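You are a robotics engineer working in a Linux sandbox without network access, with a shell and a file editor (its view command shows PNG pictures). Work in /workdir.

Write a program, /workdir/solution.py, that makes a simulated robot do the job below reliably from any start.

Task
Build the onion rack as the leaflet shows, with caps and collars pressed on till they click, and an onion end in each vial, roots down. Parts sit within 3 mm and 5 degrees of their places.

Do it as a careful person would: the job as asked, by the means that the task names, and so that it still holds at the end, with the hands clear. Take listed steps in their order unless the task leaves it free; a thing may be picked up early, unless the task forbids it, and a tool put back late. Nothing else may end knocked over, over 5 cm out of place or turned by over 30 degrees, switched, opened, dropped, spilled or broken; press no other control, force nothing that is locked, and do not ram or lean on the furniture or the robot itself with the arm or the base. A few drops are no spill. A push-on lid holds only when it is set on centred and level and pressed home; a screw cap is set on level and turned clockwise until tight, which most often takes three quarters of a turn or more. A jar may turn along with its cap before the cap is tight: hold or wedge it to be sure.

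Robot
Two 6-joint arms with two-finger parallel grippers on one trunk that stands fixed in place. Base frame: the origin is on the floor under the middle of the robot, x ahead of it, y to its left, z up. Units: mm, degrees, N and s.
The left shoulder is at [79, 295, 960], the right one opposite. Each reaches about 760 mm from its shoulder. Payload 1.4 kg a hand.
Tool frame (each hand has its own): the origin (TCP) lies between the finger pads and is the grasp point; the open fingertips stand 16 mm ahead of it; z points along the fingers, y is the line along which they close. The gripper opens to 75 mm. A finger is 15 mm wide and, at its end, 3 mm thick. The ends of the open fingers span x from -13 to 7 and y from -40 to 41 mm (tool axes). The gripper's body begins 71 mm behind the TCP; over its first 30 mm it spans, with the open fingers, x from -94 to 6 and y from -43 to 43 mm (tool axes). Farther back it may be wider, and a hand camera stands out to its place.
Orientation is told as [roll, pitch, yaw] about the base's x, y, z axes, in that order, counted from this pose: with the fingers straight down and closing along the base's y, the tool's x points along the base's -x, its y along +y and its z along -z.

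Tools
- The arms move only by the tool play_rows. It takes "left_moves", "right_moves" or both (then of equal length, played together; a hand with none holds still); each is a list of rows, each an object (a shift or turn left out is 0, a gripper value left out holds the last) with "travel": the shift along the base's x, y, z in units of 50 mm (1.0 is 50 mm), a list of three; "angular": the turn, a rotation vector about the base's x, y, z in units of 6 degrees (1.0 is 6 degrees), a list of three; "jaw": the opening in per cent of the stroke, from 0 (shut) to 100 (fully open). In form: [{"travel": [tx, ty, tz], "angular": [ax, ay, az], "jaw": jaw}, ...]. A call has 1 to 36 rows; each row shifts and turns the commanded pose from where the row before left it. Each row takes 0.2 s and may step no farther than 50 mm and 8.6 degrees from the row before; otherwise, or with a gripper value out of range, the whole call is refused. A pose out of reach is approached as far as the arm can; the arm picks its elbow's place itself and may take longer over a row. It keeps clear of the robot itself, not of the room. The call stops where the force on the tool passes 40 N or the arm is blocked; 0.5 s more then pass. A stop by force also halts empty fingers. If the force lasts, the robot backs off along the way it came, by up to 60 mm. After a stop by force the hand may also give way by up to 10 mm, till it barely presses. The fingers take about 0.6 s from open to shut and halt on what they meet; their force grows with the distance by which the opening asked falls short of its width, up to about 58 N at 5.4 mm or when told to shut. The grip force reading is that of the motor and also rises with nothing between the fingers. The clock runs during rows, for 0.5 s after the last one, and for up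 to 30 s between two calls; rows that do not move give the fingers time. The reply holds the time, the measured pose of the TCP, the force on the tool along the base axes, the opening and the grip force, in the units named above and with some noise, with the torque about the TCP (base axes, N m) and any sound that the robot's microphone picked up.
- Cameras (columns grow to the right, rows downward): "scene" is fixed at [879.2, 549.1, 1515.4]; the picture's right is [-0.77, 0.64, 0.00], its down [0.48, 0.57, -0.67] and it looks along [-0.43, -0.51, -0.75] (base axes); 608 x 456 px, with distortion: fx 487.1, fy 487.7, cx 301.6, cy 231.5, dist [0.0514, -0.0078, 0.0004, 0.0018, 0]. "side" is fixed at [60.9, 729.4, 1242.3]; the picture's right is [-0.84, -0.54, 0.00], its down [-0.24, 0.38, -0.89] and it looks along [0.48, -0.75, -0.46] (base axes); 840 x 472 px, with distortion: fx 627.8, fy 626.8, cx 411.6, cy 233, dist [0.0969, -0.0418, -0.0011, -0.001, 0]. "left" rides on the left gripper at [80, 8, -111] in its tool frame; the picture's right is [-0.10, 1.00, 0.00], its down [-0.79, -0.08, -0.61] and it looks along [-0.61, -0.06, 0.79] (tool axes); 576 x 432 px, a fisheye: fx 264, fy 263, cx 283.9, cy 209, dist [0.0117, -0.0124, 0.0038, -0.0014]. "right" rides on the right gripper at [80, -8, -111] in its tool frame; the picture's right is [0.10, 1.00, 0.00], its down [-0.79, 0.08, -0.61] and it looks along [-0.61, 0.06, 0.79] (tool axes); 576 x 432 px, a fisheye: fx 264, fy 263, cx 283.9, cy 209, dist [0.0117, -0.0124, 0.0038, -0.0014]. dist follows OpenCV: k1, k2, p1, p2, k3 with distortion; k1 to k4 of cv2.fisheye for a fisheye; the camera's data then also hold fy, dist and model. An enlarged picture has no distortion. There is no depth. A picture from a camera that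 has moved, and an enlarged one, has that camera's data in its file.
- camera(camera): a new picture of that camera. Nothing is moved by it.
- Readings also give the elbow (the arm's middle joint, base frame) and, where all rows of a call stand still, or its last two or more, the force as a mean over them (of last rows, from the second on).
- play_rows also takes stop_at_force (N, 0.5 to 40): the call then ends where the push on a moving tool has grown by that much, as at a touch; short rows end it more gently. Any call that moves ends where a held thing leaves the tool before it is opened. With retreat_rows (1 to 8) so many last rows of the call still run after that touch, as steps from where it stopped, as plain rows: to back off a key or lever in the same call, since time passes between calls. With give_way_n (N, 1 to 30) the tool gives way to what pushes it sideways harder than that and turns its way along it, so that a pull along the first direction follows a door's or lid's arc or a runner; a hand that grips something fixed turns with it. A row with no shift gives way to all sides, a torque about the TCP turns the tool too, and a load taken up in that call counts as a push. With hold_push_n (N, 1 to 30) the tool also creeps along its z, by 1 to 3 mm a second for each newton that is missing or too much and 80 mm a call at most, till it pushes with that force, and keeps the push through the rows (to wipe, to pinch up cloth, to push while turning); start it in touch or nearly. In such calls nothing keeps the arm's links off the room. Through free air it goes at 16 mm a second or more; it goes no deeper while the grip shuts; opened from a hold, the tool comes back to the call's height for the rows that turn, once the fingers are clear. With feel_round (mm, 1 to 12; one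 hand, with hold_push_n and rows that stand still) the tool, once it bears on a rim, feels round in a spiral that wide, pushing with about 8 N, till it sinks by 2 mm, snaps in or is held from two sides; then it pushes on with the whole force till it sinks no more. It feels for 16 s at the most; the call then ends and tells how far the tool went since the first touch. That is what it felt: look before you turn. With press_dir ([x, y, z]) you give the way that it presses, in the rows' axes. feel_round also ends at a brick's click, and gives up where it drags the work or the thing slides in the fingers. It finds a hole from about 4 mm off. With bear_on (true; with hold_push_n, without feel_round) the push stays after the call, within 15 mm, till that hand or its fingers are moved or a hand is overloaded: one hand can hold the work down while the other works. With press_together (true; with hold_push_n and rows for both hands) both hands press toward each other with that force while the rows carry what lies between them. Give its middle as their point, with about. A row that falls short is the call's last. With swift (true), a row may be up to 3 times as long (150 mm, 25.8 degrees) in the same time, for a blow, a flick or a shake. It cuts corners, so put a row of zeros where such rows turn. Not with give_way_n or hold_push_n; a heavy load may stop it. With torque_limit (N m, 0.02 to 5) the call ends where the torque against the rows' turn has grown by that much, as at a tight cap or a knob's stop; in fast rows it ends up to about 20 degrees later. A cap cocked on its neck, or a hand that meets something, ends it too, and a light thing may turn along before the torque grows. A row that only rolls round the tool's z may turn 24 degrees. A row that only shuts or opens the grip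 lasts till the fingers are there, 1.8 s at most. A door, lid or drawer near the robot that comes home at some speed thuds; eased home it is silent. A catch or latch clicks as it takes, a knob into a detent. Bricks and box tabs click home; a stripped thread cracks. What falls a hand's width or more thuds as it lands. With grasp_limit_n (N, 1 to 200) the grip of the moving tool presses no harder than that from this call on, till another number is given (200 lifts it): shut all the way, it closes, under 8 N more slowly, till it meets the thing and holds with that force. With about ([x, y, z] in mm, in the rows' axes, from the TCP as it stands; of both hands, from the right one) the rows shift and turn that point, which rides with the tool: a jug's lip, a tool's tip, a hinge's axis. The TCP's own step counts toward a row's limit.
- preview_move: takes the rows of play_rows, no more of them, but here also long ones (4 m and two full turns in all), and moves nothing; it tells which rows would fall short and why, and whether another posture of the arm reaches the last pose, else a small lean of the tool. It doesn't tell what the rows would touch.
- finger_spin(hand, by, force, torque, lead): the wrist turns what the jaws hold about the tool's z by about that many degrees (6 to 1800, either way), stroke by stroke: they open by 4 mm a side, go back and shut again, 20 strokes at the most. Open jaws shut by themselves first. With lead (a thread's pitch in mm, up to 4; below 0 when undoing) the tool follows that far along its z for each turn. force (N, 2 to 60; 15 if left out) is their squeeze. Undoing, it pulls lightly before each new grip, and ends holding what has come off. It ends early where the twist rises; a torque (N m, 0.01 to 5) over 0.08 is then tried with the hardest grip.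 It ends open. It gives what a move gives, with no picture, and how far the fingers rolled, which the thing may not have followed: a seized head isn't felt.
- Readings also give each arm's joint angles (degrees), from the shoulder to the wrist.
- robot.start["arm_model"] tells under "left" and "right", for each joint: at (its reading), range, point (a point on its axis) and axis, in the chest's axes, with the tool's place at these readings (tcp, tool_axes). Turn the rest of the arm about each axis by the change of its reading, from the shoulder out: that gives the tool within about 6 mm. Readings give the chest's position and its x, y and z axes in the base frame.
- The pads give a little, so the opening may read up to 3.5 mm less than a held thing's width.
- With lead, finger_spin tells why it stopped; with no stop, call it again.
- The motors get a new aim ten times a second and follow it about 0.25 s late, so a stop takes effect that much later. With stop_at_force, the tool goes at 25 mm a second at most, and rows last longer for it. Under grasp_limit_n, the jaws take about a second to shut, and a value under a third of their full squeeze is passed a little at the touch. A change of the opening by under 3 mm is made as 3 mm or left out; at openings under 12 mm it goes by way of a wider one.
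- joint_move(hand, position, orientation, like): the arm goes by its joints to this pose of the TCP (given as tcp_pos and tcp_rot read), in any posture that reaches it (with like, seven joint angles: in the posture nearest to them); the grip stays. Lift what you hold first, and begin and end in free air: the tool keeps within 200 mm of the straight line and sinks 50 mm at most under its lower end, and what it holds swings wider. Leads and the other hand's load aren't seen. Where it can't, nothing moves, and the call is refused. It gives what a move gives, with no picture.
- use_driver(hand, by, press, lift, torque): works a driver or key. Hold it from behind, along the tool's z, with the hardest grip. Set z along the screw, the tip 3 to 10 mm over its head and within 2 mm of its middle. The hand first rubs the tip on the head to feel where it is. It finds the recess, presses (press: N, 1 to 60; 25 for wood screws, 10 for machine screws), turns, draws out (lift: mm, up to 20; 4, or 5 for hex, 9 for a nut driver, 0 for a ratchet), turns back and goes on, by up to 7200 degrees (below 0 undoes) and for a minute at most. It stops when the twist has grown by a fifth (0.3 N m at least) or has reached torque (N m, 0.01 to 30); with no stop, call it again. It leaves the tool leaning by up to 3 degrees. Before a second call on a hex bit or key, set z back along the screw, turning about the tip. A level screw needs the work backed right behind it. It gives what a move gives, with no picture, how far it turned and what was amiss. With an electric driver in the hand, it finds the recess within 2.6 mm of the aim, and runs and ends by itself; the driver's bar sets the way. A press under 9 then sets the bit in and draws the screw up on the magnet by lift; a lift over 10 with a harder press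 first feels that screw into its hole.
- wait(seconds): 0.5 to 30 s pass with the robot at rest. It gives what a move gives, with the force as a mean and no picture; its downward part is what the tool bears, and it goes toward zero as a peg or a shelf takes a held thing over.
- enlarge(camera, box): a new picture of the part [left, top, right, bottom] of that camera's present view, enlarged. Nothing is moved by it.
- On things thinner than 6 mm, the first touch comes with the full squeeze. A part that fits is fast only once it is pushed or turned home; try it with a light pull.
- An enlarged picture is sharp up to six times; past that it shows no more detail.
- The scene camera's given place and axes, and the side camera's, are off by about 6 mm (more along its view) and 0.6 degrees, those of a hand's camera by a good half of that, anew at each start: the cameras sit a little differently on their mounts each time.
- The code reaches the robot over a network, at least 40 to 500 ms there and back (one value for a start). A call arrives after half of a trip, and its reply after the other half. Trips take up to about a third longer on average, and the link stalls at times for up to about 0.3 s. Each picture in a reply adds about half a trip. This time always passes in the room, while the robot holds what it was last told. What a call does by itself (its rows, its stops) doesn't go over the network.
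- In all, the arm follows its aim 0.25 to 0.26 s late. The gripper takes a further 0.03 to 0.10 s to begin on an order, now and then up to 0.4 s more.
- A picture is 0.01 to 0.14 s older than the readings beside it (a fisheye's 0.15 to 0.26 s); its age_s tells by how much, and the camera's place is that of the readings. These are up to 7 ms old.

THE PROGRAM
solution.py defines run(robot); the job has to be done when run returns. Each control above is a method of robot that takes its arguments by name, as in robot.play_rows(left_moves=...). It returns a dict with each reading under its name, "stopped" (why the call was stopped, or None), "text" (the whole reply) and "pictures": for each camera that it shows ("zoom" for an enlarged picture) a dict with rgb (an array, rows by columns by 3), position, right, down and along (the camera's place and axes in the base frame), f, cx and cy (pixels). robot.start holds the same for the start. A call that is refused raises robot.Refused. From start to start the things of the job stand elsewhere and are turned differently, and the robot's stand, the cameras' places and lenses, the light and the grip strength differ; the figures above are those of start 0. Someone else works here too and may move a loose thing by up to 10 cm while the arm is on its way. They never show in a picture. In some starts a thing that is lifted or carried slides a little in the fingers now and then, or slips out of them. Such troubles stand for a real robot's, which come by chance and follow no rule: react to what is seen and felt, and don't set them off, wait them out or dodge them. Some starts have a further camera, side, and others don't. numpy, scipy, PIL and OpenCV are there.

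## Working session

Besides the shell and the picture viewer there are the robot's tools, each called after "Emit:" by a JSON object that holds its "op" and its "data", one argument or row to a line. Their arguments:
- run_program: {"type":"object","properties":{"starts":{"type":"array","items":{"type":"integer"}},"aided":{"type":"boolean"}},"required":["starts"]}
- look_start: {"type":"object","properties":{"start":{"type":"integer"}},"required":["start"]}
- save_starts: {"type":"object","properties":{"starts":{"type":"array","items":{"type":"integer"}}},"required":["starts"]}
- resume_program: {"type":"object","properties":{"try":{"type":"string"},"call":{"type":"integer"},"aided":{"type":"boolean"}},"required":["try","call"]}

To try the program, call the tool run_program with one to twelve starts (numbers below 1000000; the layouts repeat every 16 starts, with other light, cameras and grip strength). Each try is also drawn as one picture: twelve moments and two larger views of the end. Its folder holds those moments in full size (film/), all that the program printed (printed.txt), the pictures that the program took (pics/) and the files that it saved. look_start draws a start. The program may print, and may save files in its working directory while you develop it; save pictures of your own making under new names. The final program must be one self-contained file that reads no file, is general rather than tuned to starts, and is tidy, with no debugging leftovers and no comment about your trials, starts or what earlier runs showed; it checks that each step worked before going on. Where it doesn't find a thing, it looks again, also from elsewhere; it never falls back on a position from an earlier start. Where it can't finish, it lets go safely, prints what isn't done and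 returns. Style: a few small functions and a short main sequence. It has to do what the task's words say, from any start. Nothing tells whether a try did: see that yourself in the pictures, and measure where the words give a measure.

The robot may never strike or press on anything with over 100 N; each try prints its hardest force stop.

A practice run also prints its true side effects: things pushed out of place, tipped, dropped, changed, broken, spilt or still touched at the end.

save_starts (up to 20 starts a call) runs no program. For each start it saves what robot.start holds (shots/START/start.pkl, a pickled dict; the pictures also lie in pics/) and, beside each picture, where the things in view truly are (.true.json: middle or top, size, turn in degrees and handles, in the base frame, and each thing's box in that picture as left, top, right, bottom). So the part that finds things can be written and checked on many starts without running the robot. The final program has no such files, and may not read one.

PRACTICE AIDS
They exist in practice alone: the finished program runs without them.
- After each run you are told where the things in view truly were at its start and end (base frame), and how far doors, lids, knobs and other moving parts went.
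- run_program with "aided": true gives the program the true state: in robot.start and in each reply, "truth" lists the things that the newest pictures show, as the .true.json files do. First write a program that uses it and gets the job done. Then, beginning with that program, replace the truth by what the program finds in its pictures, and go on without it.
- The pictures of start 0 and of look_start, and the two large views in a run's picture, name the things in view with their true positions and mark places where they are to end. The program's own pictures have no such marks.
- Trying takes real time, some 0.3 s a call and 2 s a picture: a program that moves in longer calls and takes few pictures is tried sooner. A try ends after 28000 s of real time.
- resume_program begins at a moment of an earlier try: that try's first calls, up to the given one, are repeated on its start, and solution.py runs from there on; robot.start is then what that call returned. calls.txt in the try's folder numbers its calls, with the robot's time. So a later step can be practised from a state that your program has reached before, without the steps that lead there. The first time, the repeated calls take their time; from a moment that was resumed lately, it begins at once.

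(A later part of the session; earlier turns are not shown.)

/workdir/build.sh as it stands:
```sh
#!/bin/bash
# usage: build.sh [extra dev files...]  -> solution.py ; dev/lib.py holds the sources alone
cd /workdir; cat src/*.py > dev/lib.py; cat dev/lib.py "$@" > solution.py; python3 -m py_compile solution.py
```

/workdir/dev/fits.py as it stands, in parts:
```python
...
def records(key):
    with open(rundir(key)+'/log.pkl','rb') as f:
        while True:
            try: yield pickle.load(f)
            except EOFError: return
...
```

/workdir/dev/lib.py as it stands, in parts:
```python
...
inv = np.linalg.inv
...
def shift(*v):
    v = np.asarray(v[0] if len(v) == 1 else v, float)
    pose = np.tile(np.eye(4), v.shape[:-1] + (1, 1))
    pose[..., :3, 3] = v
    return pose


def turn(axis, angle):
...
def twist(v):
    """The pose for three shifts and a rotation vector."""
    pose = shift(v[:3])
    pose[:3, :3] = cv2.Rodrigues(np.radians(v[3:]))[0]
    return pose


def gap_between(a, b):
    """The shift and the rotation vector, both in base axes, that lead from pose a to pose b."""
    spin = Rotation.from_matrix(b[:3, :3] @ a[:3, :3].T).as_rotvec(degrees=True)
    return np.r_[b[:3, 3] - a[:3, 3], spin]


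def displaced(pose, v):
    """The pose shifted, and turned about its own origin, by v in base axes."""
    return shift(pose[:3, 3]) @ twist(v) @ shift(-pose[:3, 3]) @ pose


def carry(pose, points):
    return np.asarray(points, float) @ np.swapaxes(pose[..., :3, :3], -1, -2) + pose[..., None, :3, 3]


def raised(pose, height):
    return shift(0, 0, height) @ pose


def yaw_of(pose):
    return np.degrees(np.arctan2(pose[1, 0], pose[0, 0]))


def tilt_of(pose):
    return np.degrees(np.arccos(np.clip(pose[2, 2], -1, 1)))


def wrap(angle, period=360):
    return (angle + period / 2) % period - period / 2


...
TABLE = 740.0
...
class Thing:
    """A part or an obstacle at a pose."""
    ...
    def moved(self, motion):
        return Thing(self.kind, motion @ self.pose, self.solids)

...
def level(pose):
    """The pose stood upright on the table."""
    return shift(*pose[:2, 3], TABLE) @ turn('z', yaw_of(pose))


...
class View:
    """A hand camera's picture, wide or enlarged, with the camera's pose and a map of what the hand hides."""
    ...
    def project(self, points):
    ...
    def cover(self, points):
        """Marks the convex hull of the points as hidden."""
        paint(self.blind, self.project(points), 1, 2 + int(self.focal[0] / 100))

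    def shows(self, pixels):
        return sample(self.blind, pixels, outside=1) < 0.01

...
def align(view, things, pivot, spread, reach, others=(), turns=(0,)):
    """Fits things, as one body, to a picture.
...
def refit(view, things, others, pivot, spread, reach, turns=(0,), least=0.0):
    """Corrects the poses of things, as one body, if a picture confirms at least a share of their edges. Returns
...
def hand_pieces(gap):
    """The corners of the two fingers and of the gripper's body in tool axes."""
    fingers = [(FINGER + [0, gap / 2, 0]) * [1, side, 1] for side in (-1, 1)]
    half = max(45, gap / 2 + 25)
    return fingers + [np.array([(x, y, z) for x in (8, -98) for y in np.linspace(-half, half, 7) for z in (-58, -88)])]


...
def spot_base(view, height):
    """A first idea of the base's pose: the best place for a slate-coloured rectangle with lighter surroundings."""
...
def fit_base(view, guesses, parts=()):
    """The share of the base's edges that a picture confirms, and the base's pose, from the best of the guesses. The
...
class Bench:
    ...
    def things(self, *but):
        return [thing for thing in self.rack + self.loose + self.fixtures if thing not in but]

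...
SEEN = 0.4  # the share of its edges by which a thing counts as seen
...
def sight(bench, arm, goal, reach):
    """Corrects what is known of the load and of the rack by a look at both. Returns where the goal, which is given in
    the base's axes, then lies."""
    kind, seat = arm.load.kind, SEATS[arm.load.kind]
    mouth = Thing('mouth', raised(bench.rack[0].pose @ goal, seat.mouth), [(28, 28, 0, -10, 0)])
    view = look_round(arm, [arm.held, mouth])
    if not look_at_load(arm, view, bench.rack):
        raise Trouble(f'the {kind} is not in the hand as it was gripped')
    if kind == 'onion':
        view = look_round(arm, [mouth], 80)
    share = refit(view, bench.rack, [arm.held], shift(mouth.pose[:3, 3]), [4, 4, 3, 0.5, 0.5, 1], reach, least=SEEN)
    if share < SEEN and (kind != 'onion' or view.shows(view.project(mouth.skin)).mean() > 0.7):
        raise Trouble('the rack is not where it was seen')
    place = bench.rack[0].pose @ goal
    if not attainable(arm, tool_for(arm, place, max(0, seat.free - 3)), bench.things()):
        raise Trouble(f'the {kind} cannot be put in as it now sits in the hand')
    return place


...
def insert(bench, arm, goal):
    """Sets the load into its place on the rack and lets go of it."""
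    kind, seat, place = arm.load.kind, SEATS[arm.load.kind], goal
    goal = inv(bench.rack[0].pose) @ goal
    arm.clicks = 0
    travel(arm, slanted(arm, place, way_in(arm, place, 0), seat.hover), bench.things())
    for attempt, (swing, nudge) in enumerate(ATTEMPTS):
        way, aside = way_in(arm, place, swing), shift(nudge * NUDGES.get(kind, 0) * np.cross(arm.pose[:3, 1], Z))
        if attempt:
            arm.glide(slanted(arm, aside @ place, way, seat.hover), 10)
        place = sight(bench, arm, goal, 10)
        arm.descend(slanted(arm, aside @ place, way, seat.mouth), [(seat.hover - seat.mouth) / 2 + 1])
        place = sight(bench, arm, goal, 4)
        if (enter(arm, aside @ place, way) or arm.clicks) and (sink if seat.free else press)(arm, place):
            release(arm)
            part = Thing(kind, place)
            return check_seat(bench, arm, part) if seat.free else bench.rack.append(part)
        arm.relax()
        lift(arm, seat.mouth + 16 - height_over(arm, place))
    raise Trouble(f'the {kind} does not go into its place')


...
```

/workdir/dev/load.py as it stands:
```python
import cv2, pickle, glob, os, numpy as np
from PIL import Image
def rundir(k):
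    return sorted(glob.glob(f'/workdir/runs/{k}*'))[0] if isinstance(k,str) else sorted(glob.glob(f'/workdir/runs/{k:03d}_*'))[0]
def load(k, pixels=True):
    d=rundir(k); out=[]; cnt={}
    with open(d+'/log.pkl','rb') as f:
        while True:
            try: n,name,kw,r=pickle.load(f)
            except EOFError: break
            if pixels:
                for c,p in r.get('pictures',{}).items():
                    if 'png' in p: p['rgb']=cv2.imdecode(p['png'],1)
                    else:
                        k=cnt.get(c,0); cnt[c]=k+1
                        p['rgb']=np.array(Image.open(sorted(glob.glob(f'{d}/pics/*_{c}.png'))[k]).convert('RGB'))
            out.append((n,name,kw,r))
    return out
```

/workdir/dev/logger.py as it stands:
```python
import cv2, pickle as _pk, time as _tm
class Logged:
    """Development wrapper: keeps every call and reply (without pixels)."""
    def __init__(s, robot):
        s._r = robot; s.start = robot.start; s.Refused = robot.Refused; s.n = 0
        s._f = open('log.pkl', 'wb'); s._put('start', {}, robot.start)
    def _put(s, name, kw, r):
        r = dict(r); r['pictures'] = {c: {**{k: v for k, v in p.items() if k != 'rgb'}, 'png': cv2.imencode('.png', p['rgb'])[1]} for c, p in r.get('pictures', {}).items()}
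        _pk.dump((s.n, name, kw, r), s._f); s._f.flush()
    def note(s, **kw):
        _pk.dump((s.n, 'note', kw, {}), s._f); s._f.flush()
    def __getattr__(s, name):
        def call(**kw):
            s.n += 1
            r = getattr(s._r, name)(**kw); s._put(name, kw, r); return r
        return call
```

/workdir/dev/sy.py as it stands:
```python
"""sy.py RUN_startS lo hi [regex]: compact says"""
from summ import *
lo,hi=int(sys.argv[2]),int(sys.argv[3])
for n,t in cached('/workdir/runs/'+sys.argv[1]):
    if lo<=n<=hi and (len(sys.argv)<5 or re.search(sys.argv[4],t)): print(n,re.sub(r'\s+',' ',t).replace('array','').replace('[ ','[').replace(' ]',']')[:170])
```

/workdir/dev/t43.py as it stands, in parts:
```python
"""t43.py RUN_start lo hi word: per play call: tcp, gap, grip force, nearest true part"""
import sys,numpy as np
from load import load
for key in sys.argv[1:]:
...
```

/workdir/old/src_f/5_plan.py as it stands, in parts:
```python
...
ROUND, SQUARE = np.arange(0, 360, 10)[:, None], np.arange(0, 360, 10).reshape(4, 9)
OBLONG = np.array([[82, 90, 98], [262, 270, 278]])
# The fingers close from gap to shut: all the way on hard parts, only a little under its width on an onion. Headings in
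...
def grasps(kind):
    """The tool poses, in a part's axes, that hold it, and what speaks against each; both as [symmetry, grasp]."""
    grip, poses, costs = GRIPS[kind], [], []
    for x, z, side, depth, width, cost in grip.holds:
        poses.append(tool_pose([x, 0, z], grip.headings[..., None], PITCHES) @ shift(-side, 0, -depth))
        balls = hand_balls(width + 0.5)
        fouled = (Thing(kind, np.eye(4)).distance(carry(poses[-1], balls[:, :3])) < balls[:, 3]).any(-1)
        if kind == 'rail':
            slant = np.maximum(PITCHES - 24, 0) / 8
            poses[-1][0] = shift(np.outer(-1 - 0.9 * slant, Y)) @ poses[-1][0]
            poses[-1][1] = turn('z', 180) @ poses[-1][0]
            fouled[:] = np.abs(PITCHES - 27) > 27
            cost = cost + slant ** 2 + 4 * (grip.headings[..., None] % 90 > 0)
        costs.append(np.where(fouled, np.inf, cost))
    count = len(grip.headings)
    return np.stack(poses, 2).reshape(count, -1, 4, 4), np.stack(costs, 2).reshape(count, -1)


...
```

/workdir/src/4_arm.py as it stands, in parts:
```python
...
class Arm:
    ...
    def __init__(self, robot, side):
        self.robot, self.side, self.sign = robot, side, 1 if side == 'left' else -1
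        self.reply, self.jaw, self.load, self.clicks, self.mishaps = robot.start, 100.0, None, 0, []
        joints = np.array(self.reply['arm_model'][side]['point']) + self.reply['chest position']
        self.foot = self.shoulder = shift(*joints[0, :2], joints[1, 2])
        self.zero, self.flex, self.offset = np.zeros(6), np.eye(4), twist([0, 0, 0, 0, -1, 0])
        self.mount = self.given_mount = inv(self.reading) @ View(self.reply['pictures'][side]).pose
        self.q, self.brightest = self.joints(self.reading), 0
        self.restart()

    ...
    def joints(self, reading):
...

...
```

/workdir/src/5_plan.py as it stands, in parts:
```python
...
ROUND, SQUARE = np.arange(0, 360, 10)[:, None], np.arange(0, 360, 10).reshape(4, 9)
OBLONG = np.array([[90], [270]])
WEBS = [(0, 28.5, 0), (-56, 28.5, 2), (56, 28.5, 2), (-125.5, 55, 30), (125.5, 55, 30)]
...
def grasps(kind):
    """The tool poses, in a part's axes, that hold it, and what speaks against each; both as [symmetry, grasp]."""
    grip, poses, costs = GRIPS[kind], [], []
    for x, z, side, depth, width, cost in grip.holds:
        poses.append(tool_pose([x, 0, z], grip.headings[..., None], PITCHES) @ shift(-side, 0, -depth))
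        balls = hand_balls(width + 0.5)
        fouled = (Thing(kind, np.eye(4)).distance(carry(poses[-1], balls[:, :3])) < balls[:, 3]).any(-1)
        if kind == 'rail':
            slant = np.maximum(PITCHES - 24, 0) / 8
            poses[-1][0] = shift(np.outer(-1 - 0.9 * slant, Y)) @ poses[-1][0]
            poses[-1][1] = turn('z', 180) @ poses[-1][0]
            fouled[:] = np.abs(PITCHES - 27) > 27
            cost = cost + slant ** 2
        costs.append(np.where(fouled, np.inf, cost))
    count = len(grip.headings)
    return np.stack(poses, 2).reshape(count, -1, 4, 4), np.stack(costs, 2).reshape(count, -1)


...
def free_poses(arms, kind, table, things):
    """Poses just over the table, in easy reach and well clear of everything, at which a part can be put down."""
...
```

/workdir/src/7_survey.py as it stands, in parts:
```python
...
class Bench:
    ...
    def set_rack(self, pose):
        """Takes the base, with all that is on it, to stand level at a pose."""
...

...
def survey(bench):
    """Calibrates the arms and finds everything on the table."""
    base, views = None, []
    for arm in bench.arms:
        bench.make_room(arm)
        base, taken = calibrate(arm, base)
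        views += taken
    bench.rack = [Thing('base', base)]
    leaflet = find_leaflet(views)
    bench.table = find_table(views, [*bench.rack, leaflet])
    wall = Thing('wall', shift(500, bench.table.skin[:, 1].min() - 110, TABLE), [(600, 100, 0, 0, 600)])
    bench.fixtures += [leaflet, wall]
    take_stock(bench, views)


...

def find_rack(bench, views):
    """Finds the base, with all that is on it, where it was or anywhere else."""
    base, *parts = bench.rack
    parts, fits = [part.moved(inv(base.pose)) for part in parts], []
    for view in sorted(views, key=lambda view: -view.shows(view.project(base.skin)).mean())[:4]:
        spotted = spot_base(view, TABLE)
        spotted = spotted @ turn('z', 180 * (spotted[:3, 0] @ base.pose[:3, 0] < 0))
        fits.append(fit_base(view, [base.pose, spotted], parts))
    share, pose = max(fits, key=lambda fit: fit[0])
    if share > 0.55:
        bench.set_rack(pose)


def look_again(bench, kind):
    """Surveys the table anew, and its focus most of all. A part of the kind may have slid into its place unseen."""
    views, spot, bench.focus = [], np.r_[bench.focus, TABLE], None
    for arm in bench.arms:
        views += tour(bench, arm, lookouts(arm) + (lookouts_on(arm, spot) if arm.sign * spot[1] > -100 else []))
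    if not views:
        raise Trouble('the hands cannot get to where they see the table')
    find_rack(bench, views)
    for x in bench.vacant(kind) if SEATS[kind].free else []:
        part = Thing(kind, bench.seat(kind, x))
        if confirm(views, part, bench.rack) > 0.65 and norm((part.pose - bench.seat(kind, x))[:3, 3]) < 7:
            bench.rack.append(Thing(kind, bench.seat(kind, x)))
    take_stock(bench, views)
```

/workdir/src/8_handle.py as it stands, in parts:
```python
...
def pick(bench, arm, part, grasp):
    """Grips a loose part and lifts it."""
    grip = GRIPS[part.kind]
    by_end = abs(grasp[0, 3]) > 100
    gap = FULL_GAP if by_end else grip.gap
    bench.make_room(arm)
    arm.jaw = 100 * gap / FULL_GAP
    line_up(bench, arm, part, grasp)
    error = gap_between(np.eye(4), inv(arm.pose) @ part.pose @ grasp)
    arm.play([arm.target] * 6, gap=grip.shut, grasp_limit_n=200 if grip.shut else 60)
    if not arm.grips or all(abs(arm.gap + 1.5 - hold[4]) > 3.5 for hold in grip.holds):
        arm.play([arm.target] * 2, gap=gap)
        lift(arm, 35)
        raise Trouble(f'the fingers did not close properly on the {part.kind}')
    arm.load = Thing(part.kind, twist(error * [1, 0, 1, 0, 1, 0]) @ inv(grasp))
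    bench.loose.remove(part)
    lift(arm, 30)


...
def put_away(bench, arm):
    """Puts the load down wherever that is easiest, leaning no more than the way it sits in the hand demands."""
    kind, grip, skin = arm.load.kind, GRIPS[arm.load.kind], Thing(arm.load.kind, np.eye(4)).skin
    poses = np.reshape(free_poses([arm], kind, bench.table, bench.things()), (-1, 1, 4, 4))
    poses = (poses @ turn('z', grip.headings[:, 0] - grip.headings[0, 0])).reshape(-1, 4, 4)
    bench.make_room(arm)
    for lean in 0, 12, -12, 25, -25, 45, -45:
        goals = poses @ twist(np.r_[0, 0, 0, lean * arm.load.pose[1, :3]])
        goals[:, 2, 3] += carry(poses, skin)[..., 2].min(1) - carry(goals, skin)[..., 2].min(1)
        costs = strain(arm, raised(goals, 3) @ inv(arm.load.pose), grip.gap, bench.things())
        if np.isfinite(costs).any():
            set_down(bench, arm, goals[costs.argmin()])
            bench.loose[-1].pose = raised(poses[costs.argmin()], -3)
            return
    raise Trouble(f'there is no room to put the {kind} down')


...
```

```bash
cd /workdir; python3 - <<'E'
def sub(path, old, new):
    s=open(path).read(); assert s.count(old)==1,(path,old,s.count(old)); open(path,'w').write(s.replace(old,new))
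p='src/5_plan.py'
sub(p,"OBLONG = np.array([[90], [270]])","OBLONG = np.array([[82, 90, 98], [262, 270, 278]])")
sub(p,"            cost = cost + slant ** 2\n","            cost = cost + slant ** 2 + 4 * (grip.headings[..., None] % 90 > 0)\n")
p='src/8_handle.py'
sub(p,"""    arm.load = Thing(part.kind, twist(error * [1, 0, 1, 0, 1, 0]) @ inv(grasp))
""","""    if part.kind == 'rail':  # the pads turn it square to themselves
        grasp = displaced(grasp, np.r_[0, 0, 0, -wrap(yaw_of(grasp @ turn('z', 90)), 180) * Z])
    arm.load, arm.source = Thing(part.kind, twist(error * [1, 0, 1, 0, 1, 0]) @ inv(grasp)), part.pose
""")
sub(p,"""    \"\"\"Puts the load down wherever that is easiest, leaning no more than the way it sits in the hand demands.\"\"\"
""","""    \"\"\"Puts the load down wherever that is easiest, or else back where it came from, leaning no more than the way it
    sits in the hand demands.\"\"\"
""")
sub(p,"""    poses = np.reshape(free_poses([arm], kind, bench.table, bench.things()), (-1, 1, 4, 4))
""","""    poses = np.array(free_poses([arm], kind, bench.table, bench.things()) or [raised(arm.source, 3)])[:, None]
""")
p='src/4_arm.py'
sub(p,"        self.q, self.brightest = self.joints(self.reading), 0\n","        self.q, self.brightest, self.source = self.joints(self.reading), 0, None\n")
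E
./build.sh; cd dev; export OMP_NUM_THREADS=1 OPENBLAS_NUM_THREADS=1; python3 sy.py 027_start97 225 285 | cut -c1-170 | grep -v STOCK; python3 sy.py 027_start97 408 420 | cut -c1-250;  python3 t43.py 027_start97:415-421:collar; python3 sy.py 027_start99 494 507 | cut -c1-200; python3 t43.py 027_start99:502-506:onion; python3 fits.py 027_start109:177 027_start77:186 027_start97:233,284 4 .75
```

```text
228  CHECK vial 0.96 [-0.3 0. 0.7 -0.2 0. -0.] true (([1., -0., 0.]), 0) calls 1 ok
228 PLAN vial left final [706 57 784] -> [421 -178 753] cost 10.9 pitch 75>75 hold [-3.9 6.7 81.1] t=360 cpu 0
233 TROUBLE the vial is not where it was seen
274 PLAN vial right final [282 285 783] -> [491 -279 754] cost 5.7 pitch 39>39 hold [-1.7 -4.7 90.2] t=480 cpu 0
282  picked: moved [0.4 -0.3 -2.] share 0.88 gap 30.1 load [4.7 0. -0.3] true (([68.8, -103.1, 1.6]), 0)
284 TROUBLE the rack is not where it was seen
284  sight load 0.76 [0.8 -0.7 -1. 0.4 1.2 -0.3] rack 0.14 [0. 0. 0.] tilt 7 true (([4.6, 55.9, -98.5]), 0)
410 PLAN collar right final [474 -537 749] -> [421 -122 835] cost 3.5 pitch 6>6 hold [-0.8 -0.1 23.] t=767 cpu 0
418  picked: moved [-1.7 -0.6 0.5] share 0.78 gap 32.1 load [-2.9 0. -1.6] true (([1.5, 0.2, -1.8]), 1)
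419 STOP stopped in row 5 (right hand): the arm was blocked; the comm
419 TROUBLE the right arm was stopped on its way
027_start97:415-421:collar
  415 r 5 [ 475 -546  772] g 47.7 f 0.2 ([476, -536, 749], 0)  
  416 r 4 [ 473 -545  762] g 47.7 f 0.0 ([476, -536, 749], 0)  
  417 r 6 [ 474 -545  762] g 32.1 f 59.4 ([476, -534, 750], 0)  
  418 r 7 [ 472 -544  785] g 32.1 f 58.8 ([474, -533, 771], 1)  
  419 r 25 [ 474 -542  840] g 32.1 f 58.7 ([475, -533, 827], 1)  stopped in row 5 (right hand): the arm was blocked; the commanded pose is now the measured one
  420 r 16 [ 271 -383  995] g 32.1 f 59.1 ([272, -378, 986], 6)  
  421 l 17 [421  66 968] g 48.2 f 0.1 ([425, -64, 845], 0)  
496  CHECK onion 0.88 [0.2 0.3 2.1 -0.8 -1. 0.] true (([1.1, 1.1, 1.5]), 0) calls 1 ok
496 PLAN onion right relay [596 -505 758] -> [365 95 748] cost 3.5 pitch 24>24 hold [-10.3 1.8 67.3] t=951 cpu 12
506 TROUBLE the fingers did not close properly on the onion
027_start99:502-506:onion
  502 r 3 [ 585 -503  777] g 28.1 f 0.2 ([585, -503, 759], 90)  
  503 r 3 [ 588 -504  779] g 28.1 f 0.0 ([585, -503, 759], 90)  
  504 r 6 [ 591 -505  782] g 8.4 f 0.0 ([585, -506, 759], 90)  
  505 r 2 [ 591 -507  782] g 28.3 f 0.0 ([585, -506, 759], 90)  
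  506 r 9 [ 593 -505  824] g 28.3 f 0.0 ([585, -506, 759], 90)  
```

View /tmp/m1.png

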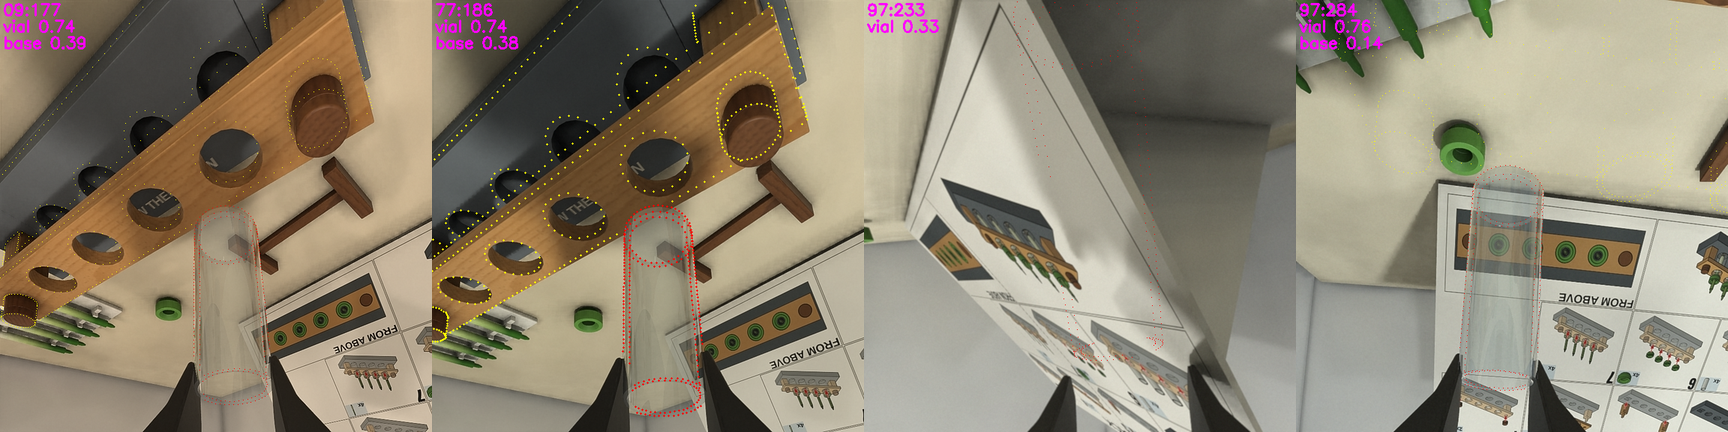

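```bash
cd /workdir/dev; export OMP_NUM_THREADS=1 OPENBLAS_NUM_THREADS=1; python3 sy.py 027_start97 0 320 STOCK | cut -c1-420; python3 - <<'E'
from fits import *
for n,name,kw,r in records('027_start97'):
    if name=='note' and kw.get('what')=='align' and 233<n<=274 and kw['things'][0][0]=='base' and kw['reach']==10:
        P=kw['move']@kw['things'][0][1]; print(n,kw['pic'],'%.2f'%kw['share'],P[:3,3].round(),round(yaw_of(P)),'tilt %.1f'%tilt_of(P))
    if n==419 and name=='play_rows':
        print([ (np.round(np.array(m['travel'])*50).tolist(),np.round(np.array(m['angular'])*6,1).tolist()) for m in kw['right_moves'][:7]]); print(r['right_ft_force'],r['right_torque'],r['right_joint angles'],r['right_elbow'],r['right_tcp_rot'],r.get('heard'))
    if name=='note' and kw.get('what')=='stock' and n<100: print([(k,p[:3,3].round().tolist(),s) for k,p,s in kw['things'] if k in('wall','leaflet')],kw['table'])
    if n>420: break
E
```

```text
62 STOCK 11s base [423.4 -94.4 754.] [] rack 1 rail[572, -67] post[339, 44] post[736, 235] cap[500, 94] cap[592, 149] collar[294, -191] collar[602, -316] collar[474, -539] c
274 STOCK 6s base [494.8 -195.6 754.] [0.62, 0.7, 0.69, 0.57] rack 9 collar[293, -189] collar[474, -539] collar[272, -507] collar[602, -315] onion[493, -429] onion[484, -391]
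314 STOCK 2s base [422. -94.9 754.] [0.25, 0.57, 0.29, 0.59] rack 9 collar[293, -189] collar[474, -537] collar[601, -315] collar[272, -509] onion[493, -428] onion[479, -391] 
[('leaflet', [656.0, -140.0, 740.0], [(1, 212, 0, 0, 300)]), ('wall', [500.0, -690.0, 740.0], [(600, 100, 0, 0, 600)])] (array([[   1. ,    0. ,    0. ,  532.5],
       [   0. ,    1. ,    0. , -112.5],
       [   0. ,    0. ,    1. ,  740. ],
       [   0. ,    0. ,    0. ,    1. ]]), [(np.float64(297.5), np.float64(467.5), 0, -100, 100)])
274 235 0.62 [423. -93. 741.] 88 tilt 0.3
274 235 0.62 [423. -93. 741.] 88 tilt 0.3
274 235 0.25 [570. 396. 737.] 1 tilt 2.6
274 235 0.26 [573. 396. 735.] 2 tilt 4.5
274 243 0.67 [424. -94. 739.] 88 tilt 0.1
274 243 0.67 [424. -94. 739.] 88 tilt 0.1
274 243 0.70 [ 495. -195.  725.] 88 tilt 7.2
274 243 0.70 [ 495. -196.  725.] 88 tilt 7.0
274 274 0.69 [422. -93. 741.] 88 tilt 0.3
274 274 0.69 [422. -93. 741.] 88 tilt 0.3
274 274 0.31 [660. 396. 726.] -2 tilt 6.8
274 274 0.30 [661. 397. 726.] -2 tilt 7.0
274 239 0.57 [423. -94. 740.] 88 tilt 0.0
274 239 0.57 [423. -94. 740.] 88 tilt 0.0
274 239 0.37 [ 403. -103.  733.] 76 tilt 0.9
274 239 0.38 [ 403. -105.  732.] 75 tilt 0.9
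[([-0.0, 0.0, 7.0], [-0.0, -0.0, 0.0]), ([0.0, 1.0, 18.0], [-0.0, -0.0, 0.1]), ([1.0, 1.0, 24.0], [-0.0, -0.0, 0.1]), ([1.0, 2.0, 24.0], [-0.0, -0.0, 0.2]), ([1.0, 2.0, 17.0], [0.1, 0.1, 0.2]), ([-1.0, 1.0, -2.0], [0.5, 1.0, -0.0]), ([3.0, 3.0, 7.0], [-0.7, -1.0, 0.3])]
[6.4, -4.5, 0.6] [0.04, 0.02, 0.01] [-28.2, 52.8, 0.0, 59.0, 60.1, 86.8, -38.6] [263.0, -409.0, 1120.2] [-2.7, -8.3, 10.8] None
```

```bash
cd /workdir; python3 - <<'E'
def sub(path, old, new):
    s=open(path).read(); assert s.count(old)==1,(path,old,s.count(old)); open(path,'w').write(s.replace(old,new))
p='src/7_survey.py'
s=open(p).read(); a=s.index("def find_rack"); b=s.index("def look_again")
s=s[:a]+'''def find_rack(bench, views):
    """Finds the base, with all that is on it, standing level where it was or else anywhere."""
    base, *parts = bench.rack
    parts = [part.moved(inv(base.pose)) for part in parts]
    views = sorted(views, key=lambda view: -view.shows(view.project(base.skin)).mean())[:4]
    for anywhere in False, True:
        fits = []
        for view in views:
            guess = spot_base(view, TABLE) if anywhere else base.pose
            share, pose = fit_base(view, [guess @ turn('z', 180 * (guess[:3, 0] @ base.pose[:3, 0] < 0))], parts)
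            fits.append((share * (tilt_of(pose) < 2.5 and abs(pose[2, 3] - TABLE) < 8), pose))
        share, pose = max(fits, key=lambda fit: fit[0])
        if share > 0.55:
            return bench.set_rack(pose)


'''+s[b:]
open(p,'w').write(s)
sub(p,"""    bench.fixtures += [leaflet, wall]
""","""    behind = Thing('leaflet', level(leaflet.pose) @ shift(100, 0, 0), [(90, 212, 0, 0, 15)])
    bench.fixtures += [leaflet, behind, wall]
""")
E
./build.sh; cd dev; export OMP_NUM_THREADS=1 OPENBLAS_NUM_THREADS=1; cat t_stock.py; python3 t_stock.py 027_start97 2>&1 | tail -12 | cut -c1-300
cat > t54.py <<'E'
"""redo rack fits of sightings that had a low share"""
import glob,os
from fits import *
LIM=float(os.environ.get('LIM',.5))
for d in sorted(sum((glob.glob('/workdir/runs/%s*'%k) for k in sys.argv[1:]),[])):
    key=os.path.basename(d); pic=None
    for n,name,kw,r in records(key):
        if name in('camera','enlarge'): pic=n,list(r['pictures'].values())[0]
        if name=='note' and kw.get('what')=='align' and kw['things'][0][0]=='base' and list(kw['spread'])[:3]==[4,4,3] and kw['pic']==pic[0] and kw['share']<LIM:
            p=pic[1]; p['rgb']=cv2.imdecode(p['png'],1); v=View(p); v.pose=kw['pose']
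            for piece in hand_pieces(kw['gap']): v.cover(carry(kw['tool'],piece))
            out=[]; oth=[Thing(*t) for t in kw['others']]
            for spread,reach in ([4,4,3,.5,.5,1],kw['reach']),([4,4,3,.5,.5,1],20),([6,6,5,1,1,1.5],kw['reach']),([6,6,5,1,1,1.5],20):
                m,s=align(v,[Thing(*t) for t in kw['things']],kw['pivot'],spread,reach,oth)
                out.append((s,gap_between(kw['pivot'],m@kw['pivot'])))
            print(key[:3],key[-3:],n,oth[0].kind,kw['reach'],*['%.2f'%o[0] for o in out],np.round(max(out,key=lambda o:o[0])[1],1))
E
python3 t54.py 023 027
```

```text
"""t_stock.py RUN_startS...: redo the first take_stock and fit_base of a logged run, compare with the truth"""
from dbg import *
import time,lib
KINDS={'slate base':'base','square post':'post','vial rail':'rail','growing vial':'vial','green onion end':'onion','post cap':'cap','vial collar':'collar'}
def stock(key,which=0):
    pics={}; truth=[]; k=0
    for n,name,kw,r in load(key):
        if name=='start': st=r
        for t in r.get('truth',[]):
            truth=[s for s in truth if not(s['name']==t['name'] and norm(np.subtract(s['centre'],t['centre']))<15)]+[t]
        if name=='camera': pics[n]=r['pictures'][kw['camera']]
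        if name=='note' and kw.get('what')=='stock':
            if k==which: break
            k+=1
    views=[]
    for num,pose,tool,gap in kw['views']:
        v=View(pics[num]); v.pose=pose; views.append(v)
        for piece in hand_pieces(gap): v.cover(carry(tool,piece))
    things=[Thing(*t) for t in kw['things']]
    b=Bench(Fake(st)); b.rack=things[:kw['rack']]; b.table=Thing('table',*kw['table']); b.fixtures=[t for t in things if t.kind in('leaflet','wall','platform')]
    return b,views,truth
if __name__=='__main__':
  for key in sys.argv[1:]:
    b,views,truth=stock(key); t0=time.time()
    sh=[fit_base(v,[b.rack[0].pose])[0] for v in views]; t1=time.time()
    print(key,'base',' '.join('%.0f'%(100*s) for s in sh),'%.0fs'%(t1-t0))
    B=[t for t in truth if t['name']=='slate base'][0]; B=shift(*B['centre'][:2],740)@turn('z',B['yaw'])
    if B[:3,0]@b.rack[0].pose[:3,0]<0: B=B@turn('z',180)
    W=b.rack[0].pose@inv(B); log=[]; c0=lib.confirm; cand0=lib.candidates; cm={}
    def cand(*a):
        r=cand0(*a); cm.update({p:m for m,p in r}); return r
    def conf(v,p,o):
        s=c0(v,p,o); log.append((p,s)); return s
    lib.confirm=conf; lib.candidates=cand; take_stock(b,views); lib.confirm=c0; lib.candidates=cand0
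    for kind in SEATS:
        T=[(carry(W,[t['centre']])[0],t['yaw']+yaw_of(W)) for t in truth if KINDS[t['name']]==kind]; o=[]
        for p,s in log:
            if p.kind==kind:
                c,y=min(T,key=lambda t:norm(t[0]-p.middle)); d=norm((c-p.middle)[:2])
                o.append('%s%.0fx%.0f:%s'%('+' if p in b.loose else '-',100*cm[p],100*s,('%.0f'%d+('/%.0f'%wrap(yaw_of(p.pose)-y,90) if kind=='post' else '')) if d<30 else 'X'))
        print('  ',kind,*o,end=';')
    print(' %.0fs'%(time.time()-t1),flush=True)
027_start97 base 90 94 83 89 91 81 89 92 82 94 97 96 96 97 97 89 97 97 94 98 6s
   post +68x78:0/0 +59x70:6/-1 -17x23:X;   rail +73x85:1 -19x16:X -19x17:X -19x14:X;   cap +79x59:1 +75x52:1 -26x32:X -25x44:X;   vial +78x43:1 +76x46:2 +62x49:1 -46x52:2 +45x55:X -40x37:X -38x36:X;   collar +83x82:X +80x74:1 +80x66:1 +75x63:X -29x41:X -29x37:X -26x34:X;   onion +58x64:2 +57x65:1 +5
023 t79 177 vial 10 0.40 0.41 0.40 0.41 [ 0.2  0.1  3.   0.3 -0.1 -0.2]
027 103 406 onion 10 0.47 0.47 0.49 0.45 [-1.1  1.5 -0.7 -0.8  0.6 -0.2]
027 109 177 vial 10 0.39 0.78 0.39 0.40 [ 5.4 -1.4 -0.8  0.  -0.3 -1.2]
027 t77 186 vial 10 0.38 0.79 0.40 0.79 [ 4.7 -1.  -0.4  0.2 -0.2 -1.1]
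027 t80 186 vial 10 0.43 0.68 0.39 0.74 [ 6.2 -0.8  0.5  0.   0.5 -0.9]
027 t97 284 vial 10 0.14 0.13 0.15 0.15 [-2.4  4.9  1.8  0.2 -0.6 -1.4]
```

```bash
cd /workdir/dev; export OMP_NUM_THREADS=1 OPENBLAS_NUM_THREADS=1; python3 - <<'E'
s=open('t54.py').read()
a=s.index("            for spread,reach in"); b=s.index("                out.append")
s=s[:a]+"""            for spread,reach,turns in ([4,4,3,.5,.5,1],kw['reach'],[0]),([4,4,3,.5,.5,1],kw['reach'],[-1.5,0,1.5]),([4,4,3,.5,.5,1],20,[-1.5,0,1.5]),([4,4,3,.5,.5,1],20,[-2,-1,0,1,2]):
                m,s=align(v,[Thing(*t) for t in kw['things']],kw['pivot'],spread,reach,oth,turns)
"""+s[b:]
s=s.replace("            print(key[:3]","            if np.ptp([o[0] for o in out])>.06 or kw['share']<.45: print(key[:3]")
open('t54.py','w').write(s)
E
time LIM=.62 python3 t54.py 022 023 027
```

```text
022 t50 445 onion 10 0.39 0.39 0.47 0.47 [-7.3 -3.6  4.4  0.4  0.2  0.3]
022 t50 448 onion 4 0.40 0.40 0.43 0.43 [ 3.7 -3.8 -0.9  0.4  0.3 -0.5]
022 t54 338 onion 10 0.00 0.00 0.00 0.00 [0. 0. 0. 0. 0. 0.]
022 t54 360 onion 10 0.00 0.00 0.00 0.00 [0. 0. 0. 0. 0. 0.]
022 t54 382 onion 10 0.00 0.00 0.00 0.00 [0. 0. 0. 0. 0. 0.]
022 t54 404 onion 10 0.00 0.00 0.00 0.00 [0. 0. 0. 0. 0. 0.]
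022 t63 193 vial 10 0.56 0.72 0.72 0.72 [ 3.9 -3.   0.9 -0.1 -0.1 -0.8]
022 t63 381 onion 10 0.44 0.44 0.27 0.27 [ 2.6 -0.2  0.9 -0.2  0.3 -0.9]
022 t63 384 onion 4 0.47 0.54 0.56 0.57 [-5.9  0.9 -1.7 -0.3 -0.4 -2.1]
022 t63 431 onion 10 0.00 0.00 0.00 0.00 [0. 0. 0. 0. 0. 0.]
023 t79 177 vial 10 0.40 0.80 0.80 0.80 [ 3.5 -2.2  0.5 -0.1 -0.3 -1. ]
027 109 177 vial 10 0.39 0.78 0.78 0.78 [ 5.5 -1.4 -0.9  0.  -0.3 -1.2]
027 112 186 vial 10 0.54 0.60 0.81 0.81 [ 5.9 -2.3  0.2 -0.1 -0.2 -0.6]
027 t77 186 vial 10 0.38 0.79 0.79 0.79 [ 4.7 -1.  -0.4  0.1 -0.2 -1.2]
027 t80 186 vial 10 0.43 0.73 0.75 0.75 [ 6.2 -0.9  0.5  0.   0.5 -0.9]
027 t97 284 vial 10 0.14 0.14 0.13 0.13 [ 0.9  3.4  0.4 -0.3  0.2  0.2]
real	4m11.876s
user	4m8.871s
sys	0m11.664s
```

```bash
cd /workdir; python3 - <<'E'
def sub(path, old, new):
    s=open(path).read(); assert s.count(old)==1,(path,old,s.count(old)); open(path,'w').write(s.replace(old,new))
p='src/8_handle.py'
sub(p,"""    share = refit(view, bench.rack, [arm.held], shift(mouth.pose[:3, 3]), [4, 4, 3, 0.5, 0.5, 1], reach, least=SEEN)
""","""    pivot, spread = shift(mouth.pose[:3, 3]), [4, 4, 3, 0.5, 0.5, 1]
    share = refit(view, bench.rack, [arm.held], pivot, spread, reach, (0, -1.5, 1.5), SEEN)
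""")
sub(p,"place = sight(bench, arm, goal, 10)","place = sight(bench, arm, goal, 10 if kind == 'onion' else 18)")
E
./build.sh dev/logger.py dev/hooks.py; awk 'length>120' dev/lib.py; rm -rf old/src_h; cp -r src old/src_h; cd dev; export OMP_NUM_THREADS=1 OPENBLAS_NUM_THREADS=1; K=rail python3 t_plan.py 0 5 13
```

```text
0 |rail l18(-6/42>4/42) 0.1s
5 |rail r17(3/39>-6/38) 0.1s
13 |rail r11(0/36>-12/36) 0.1s
```

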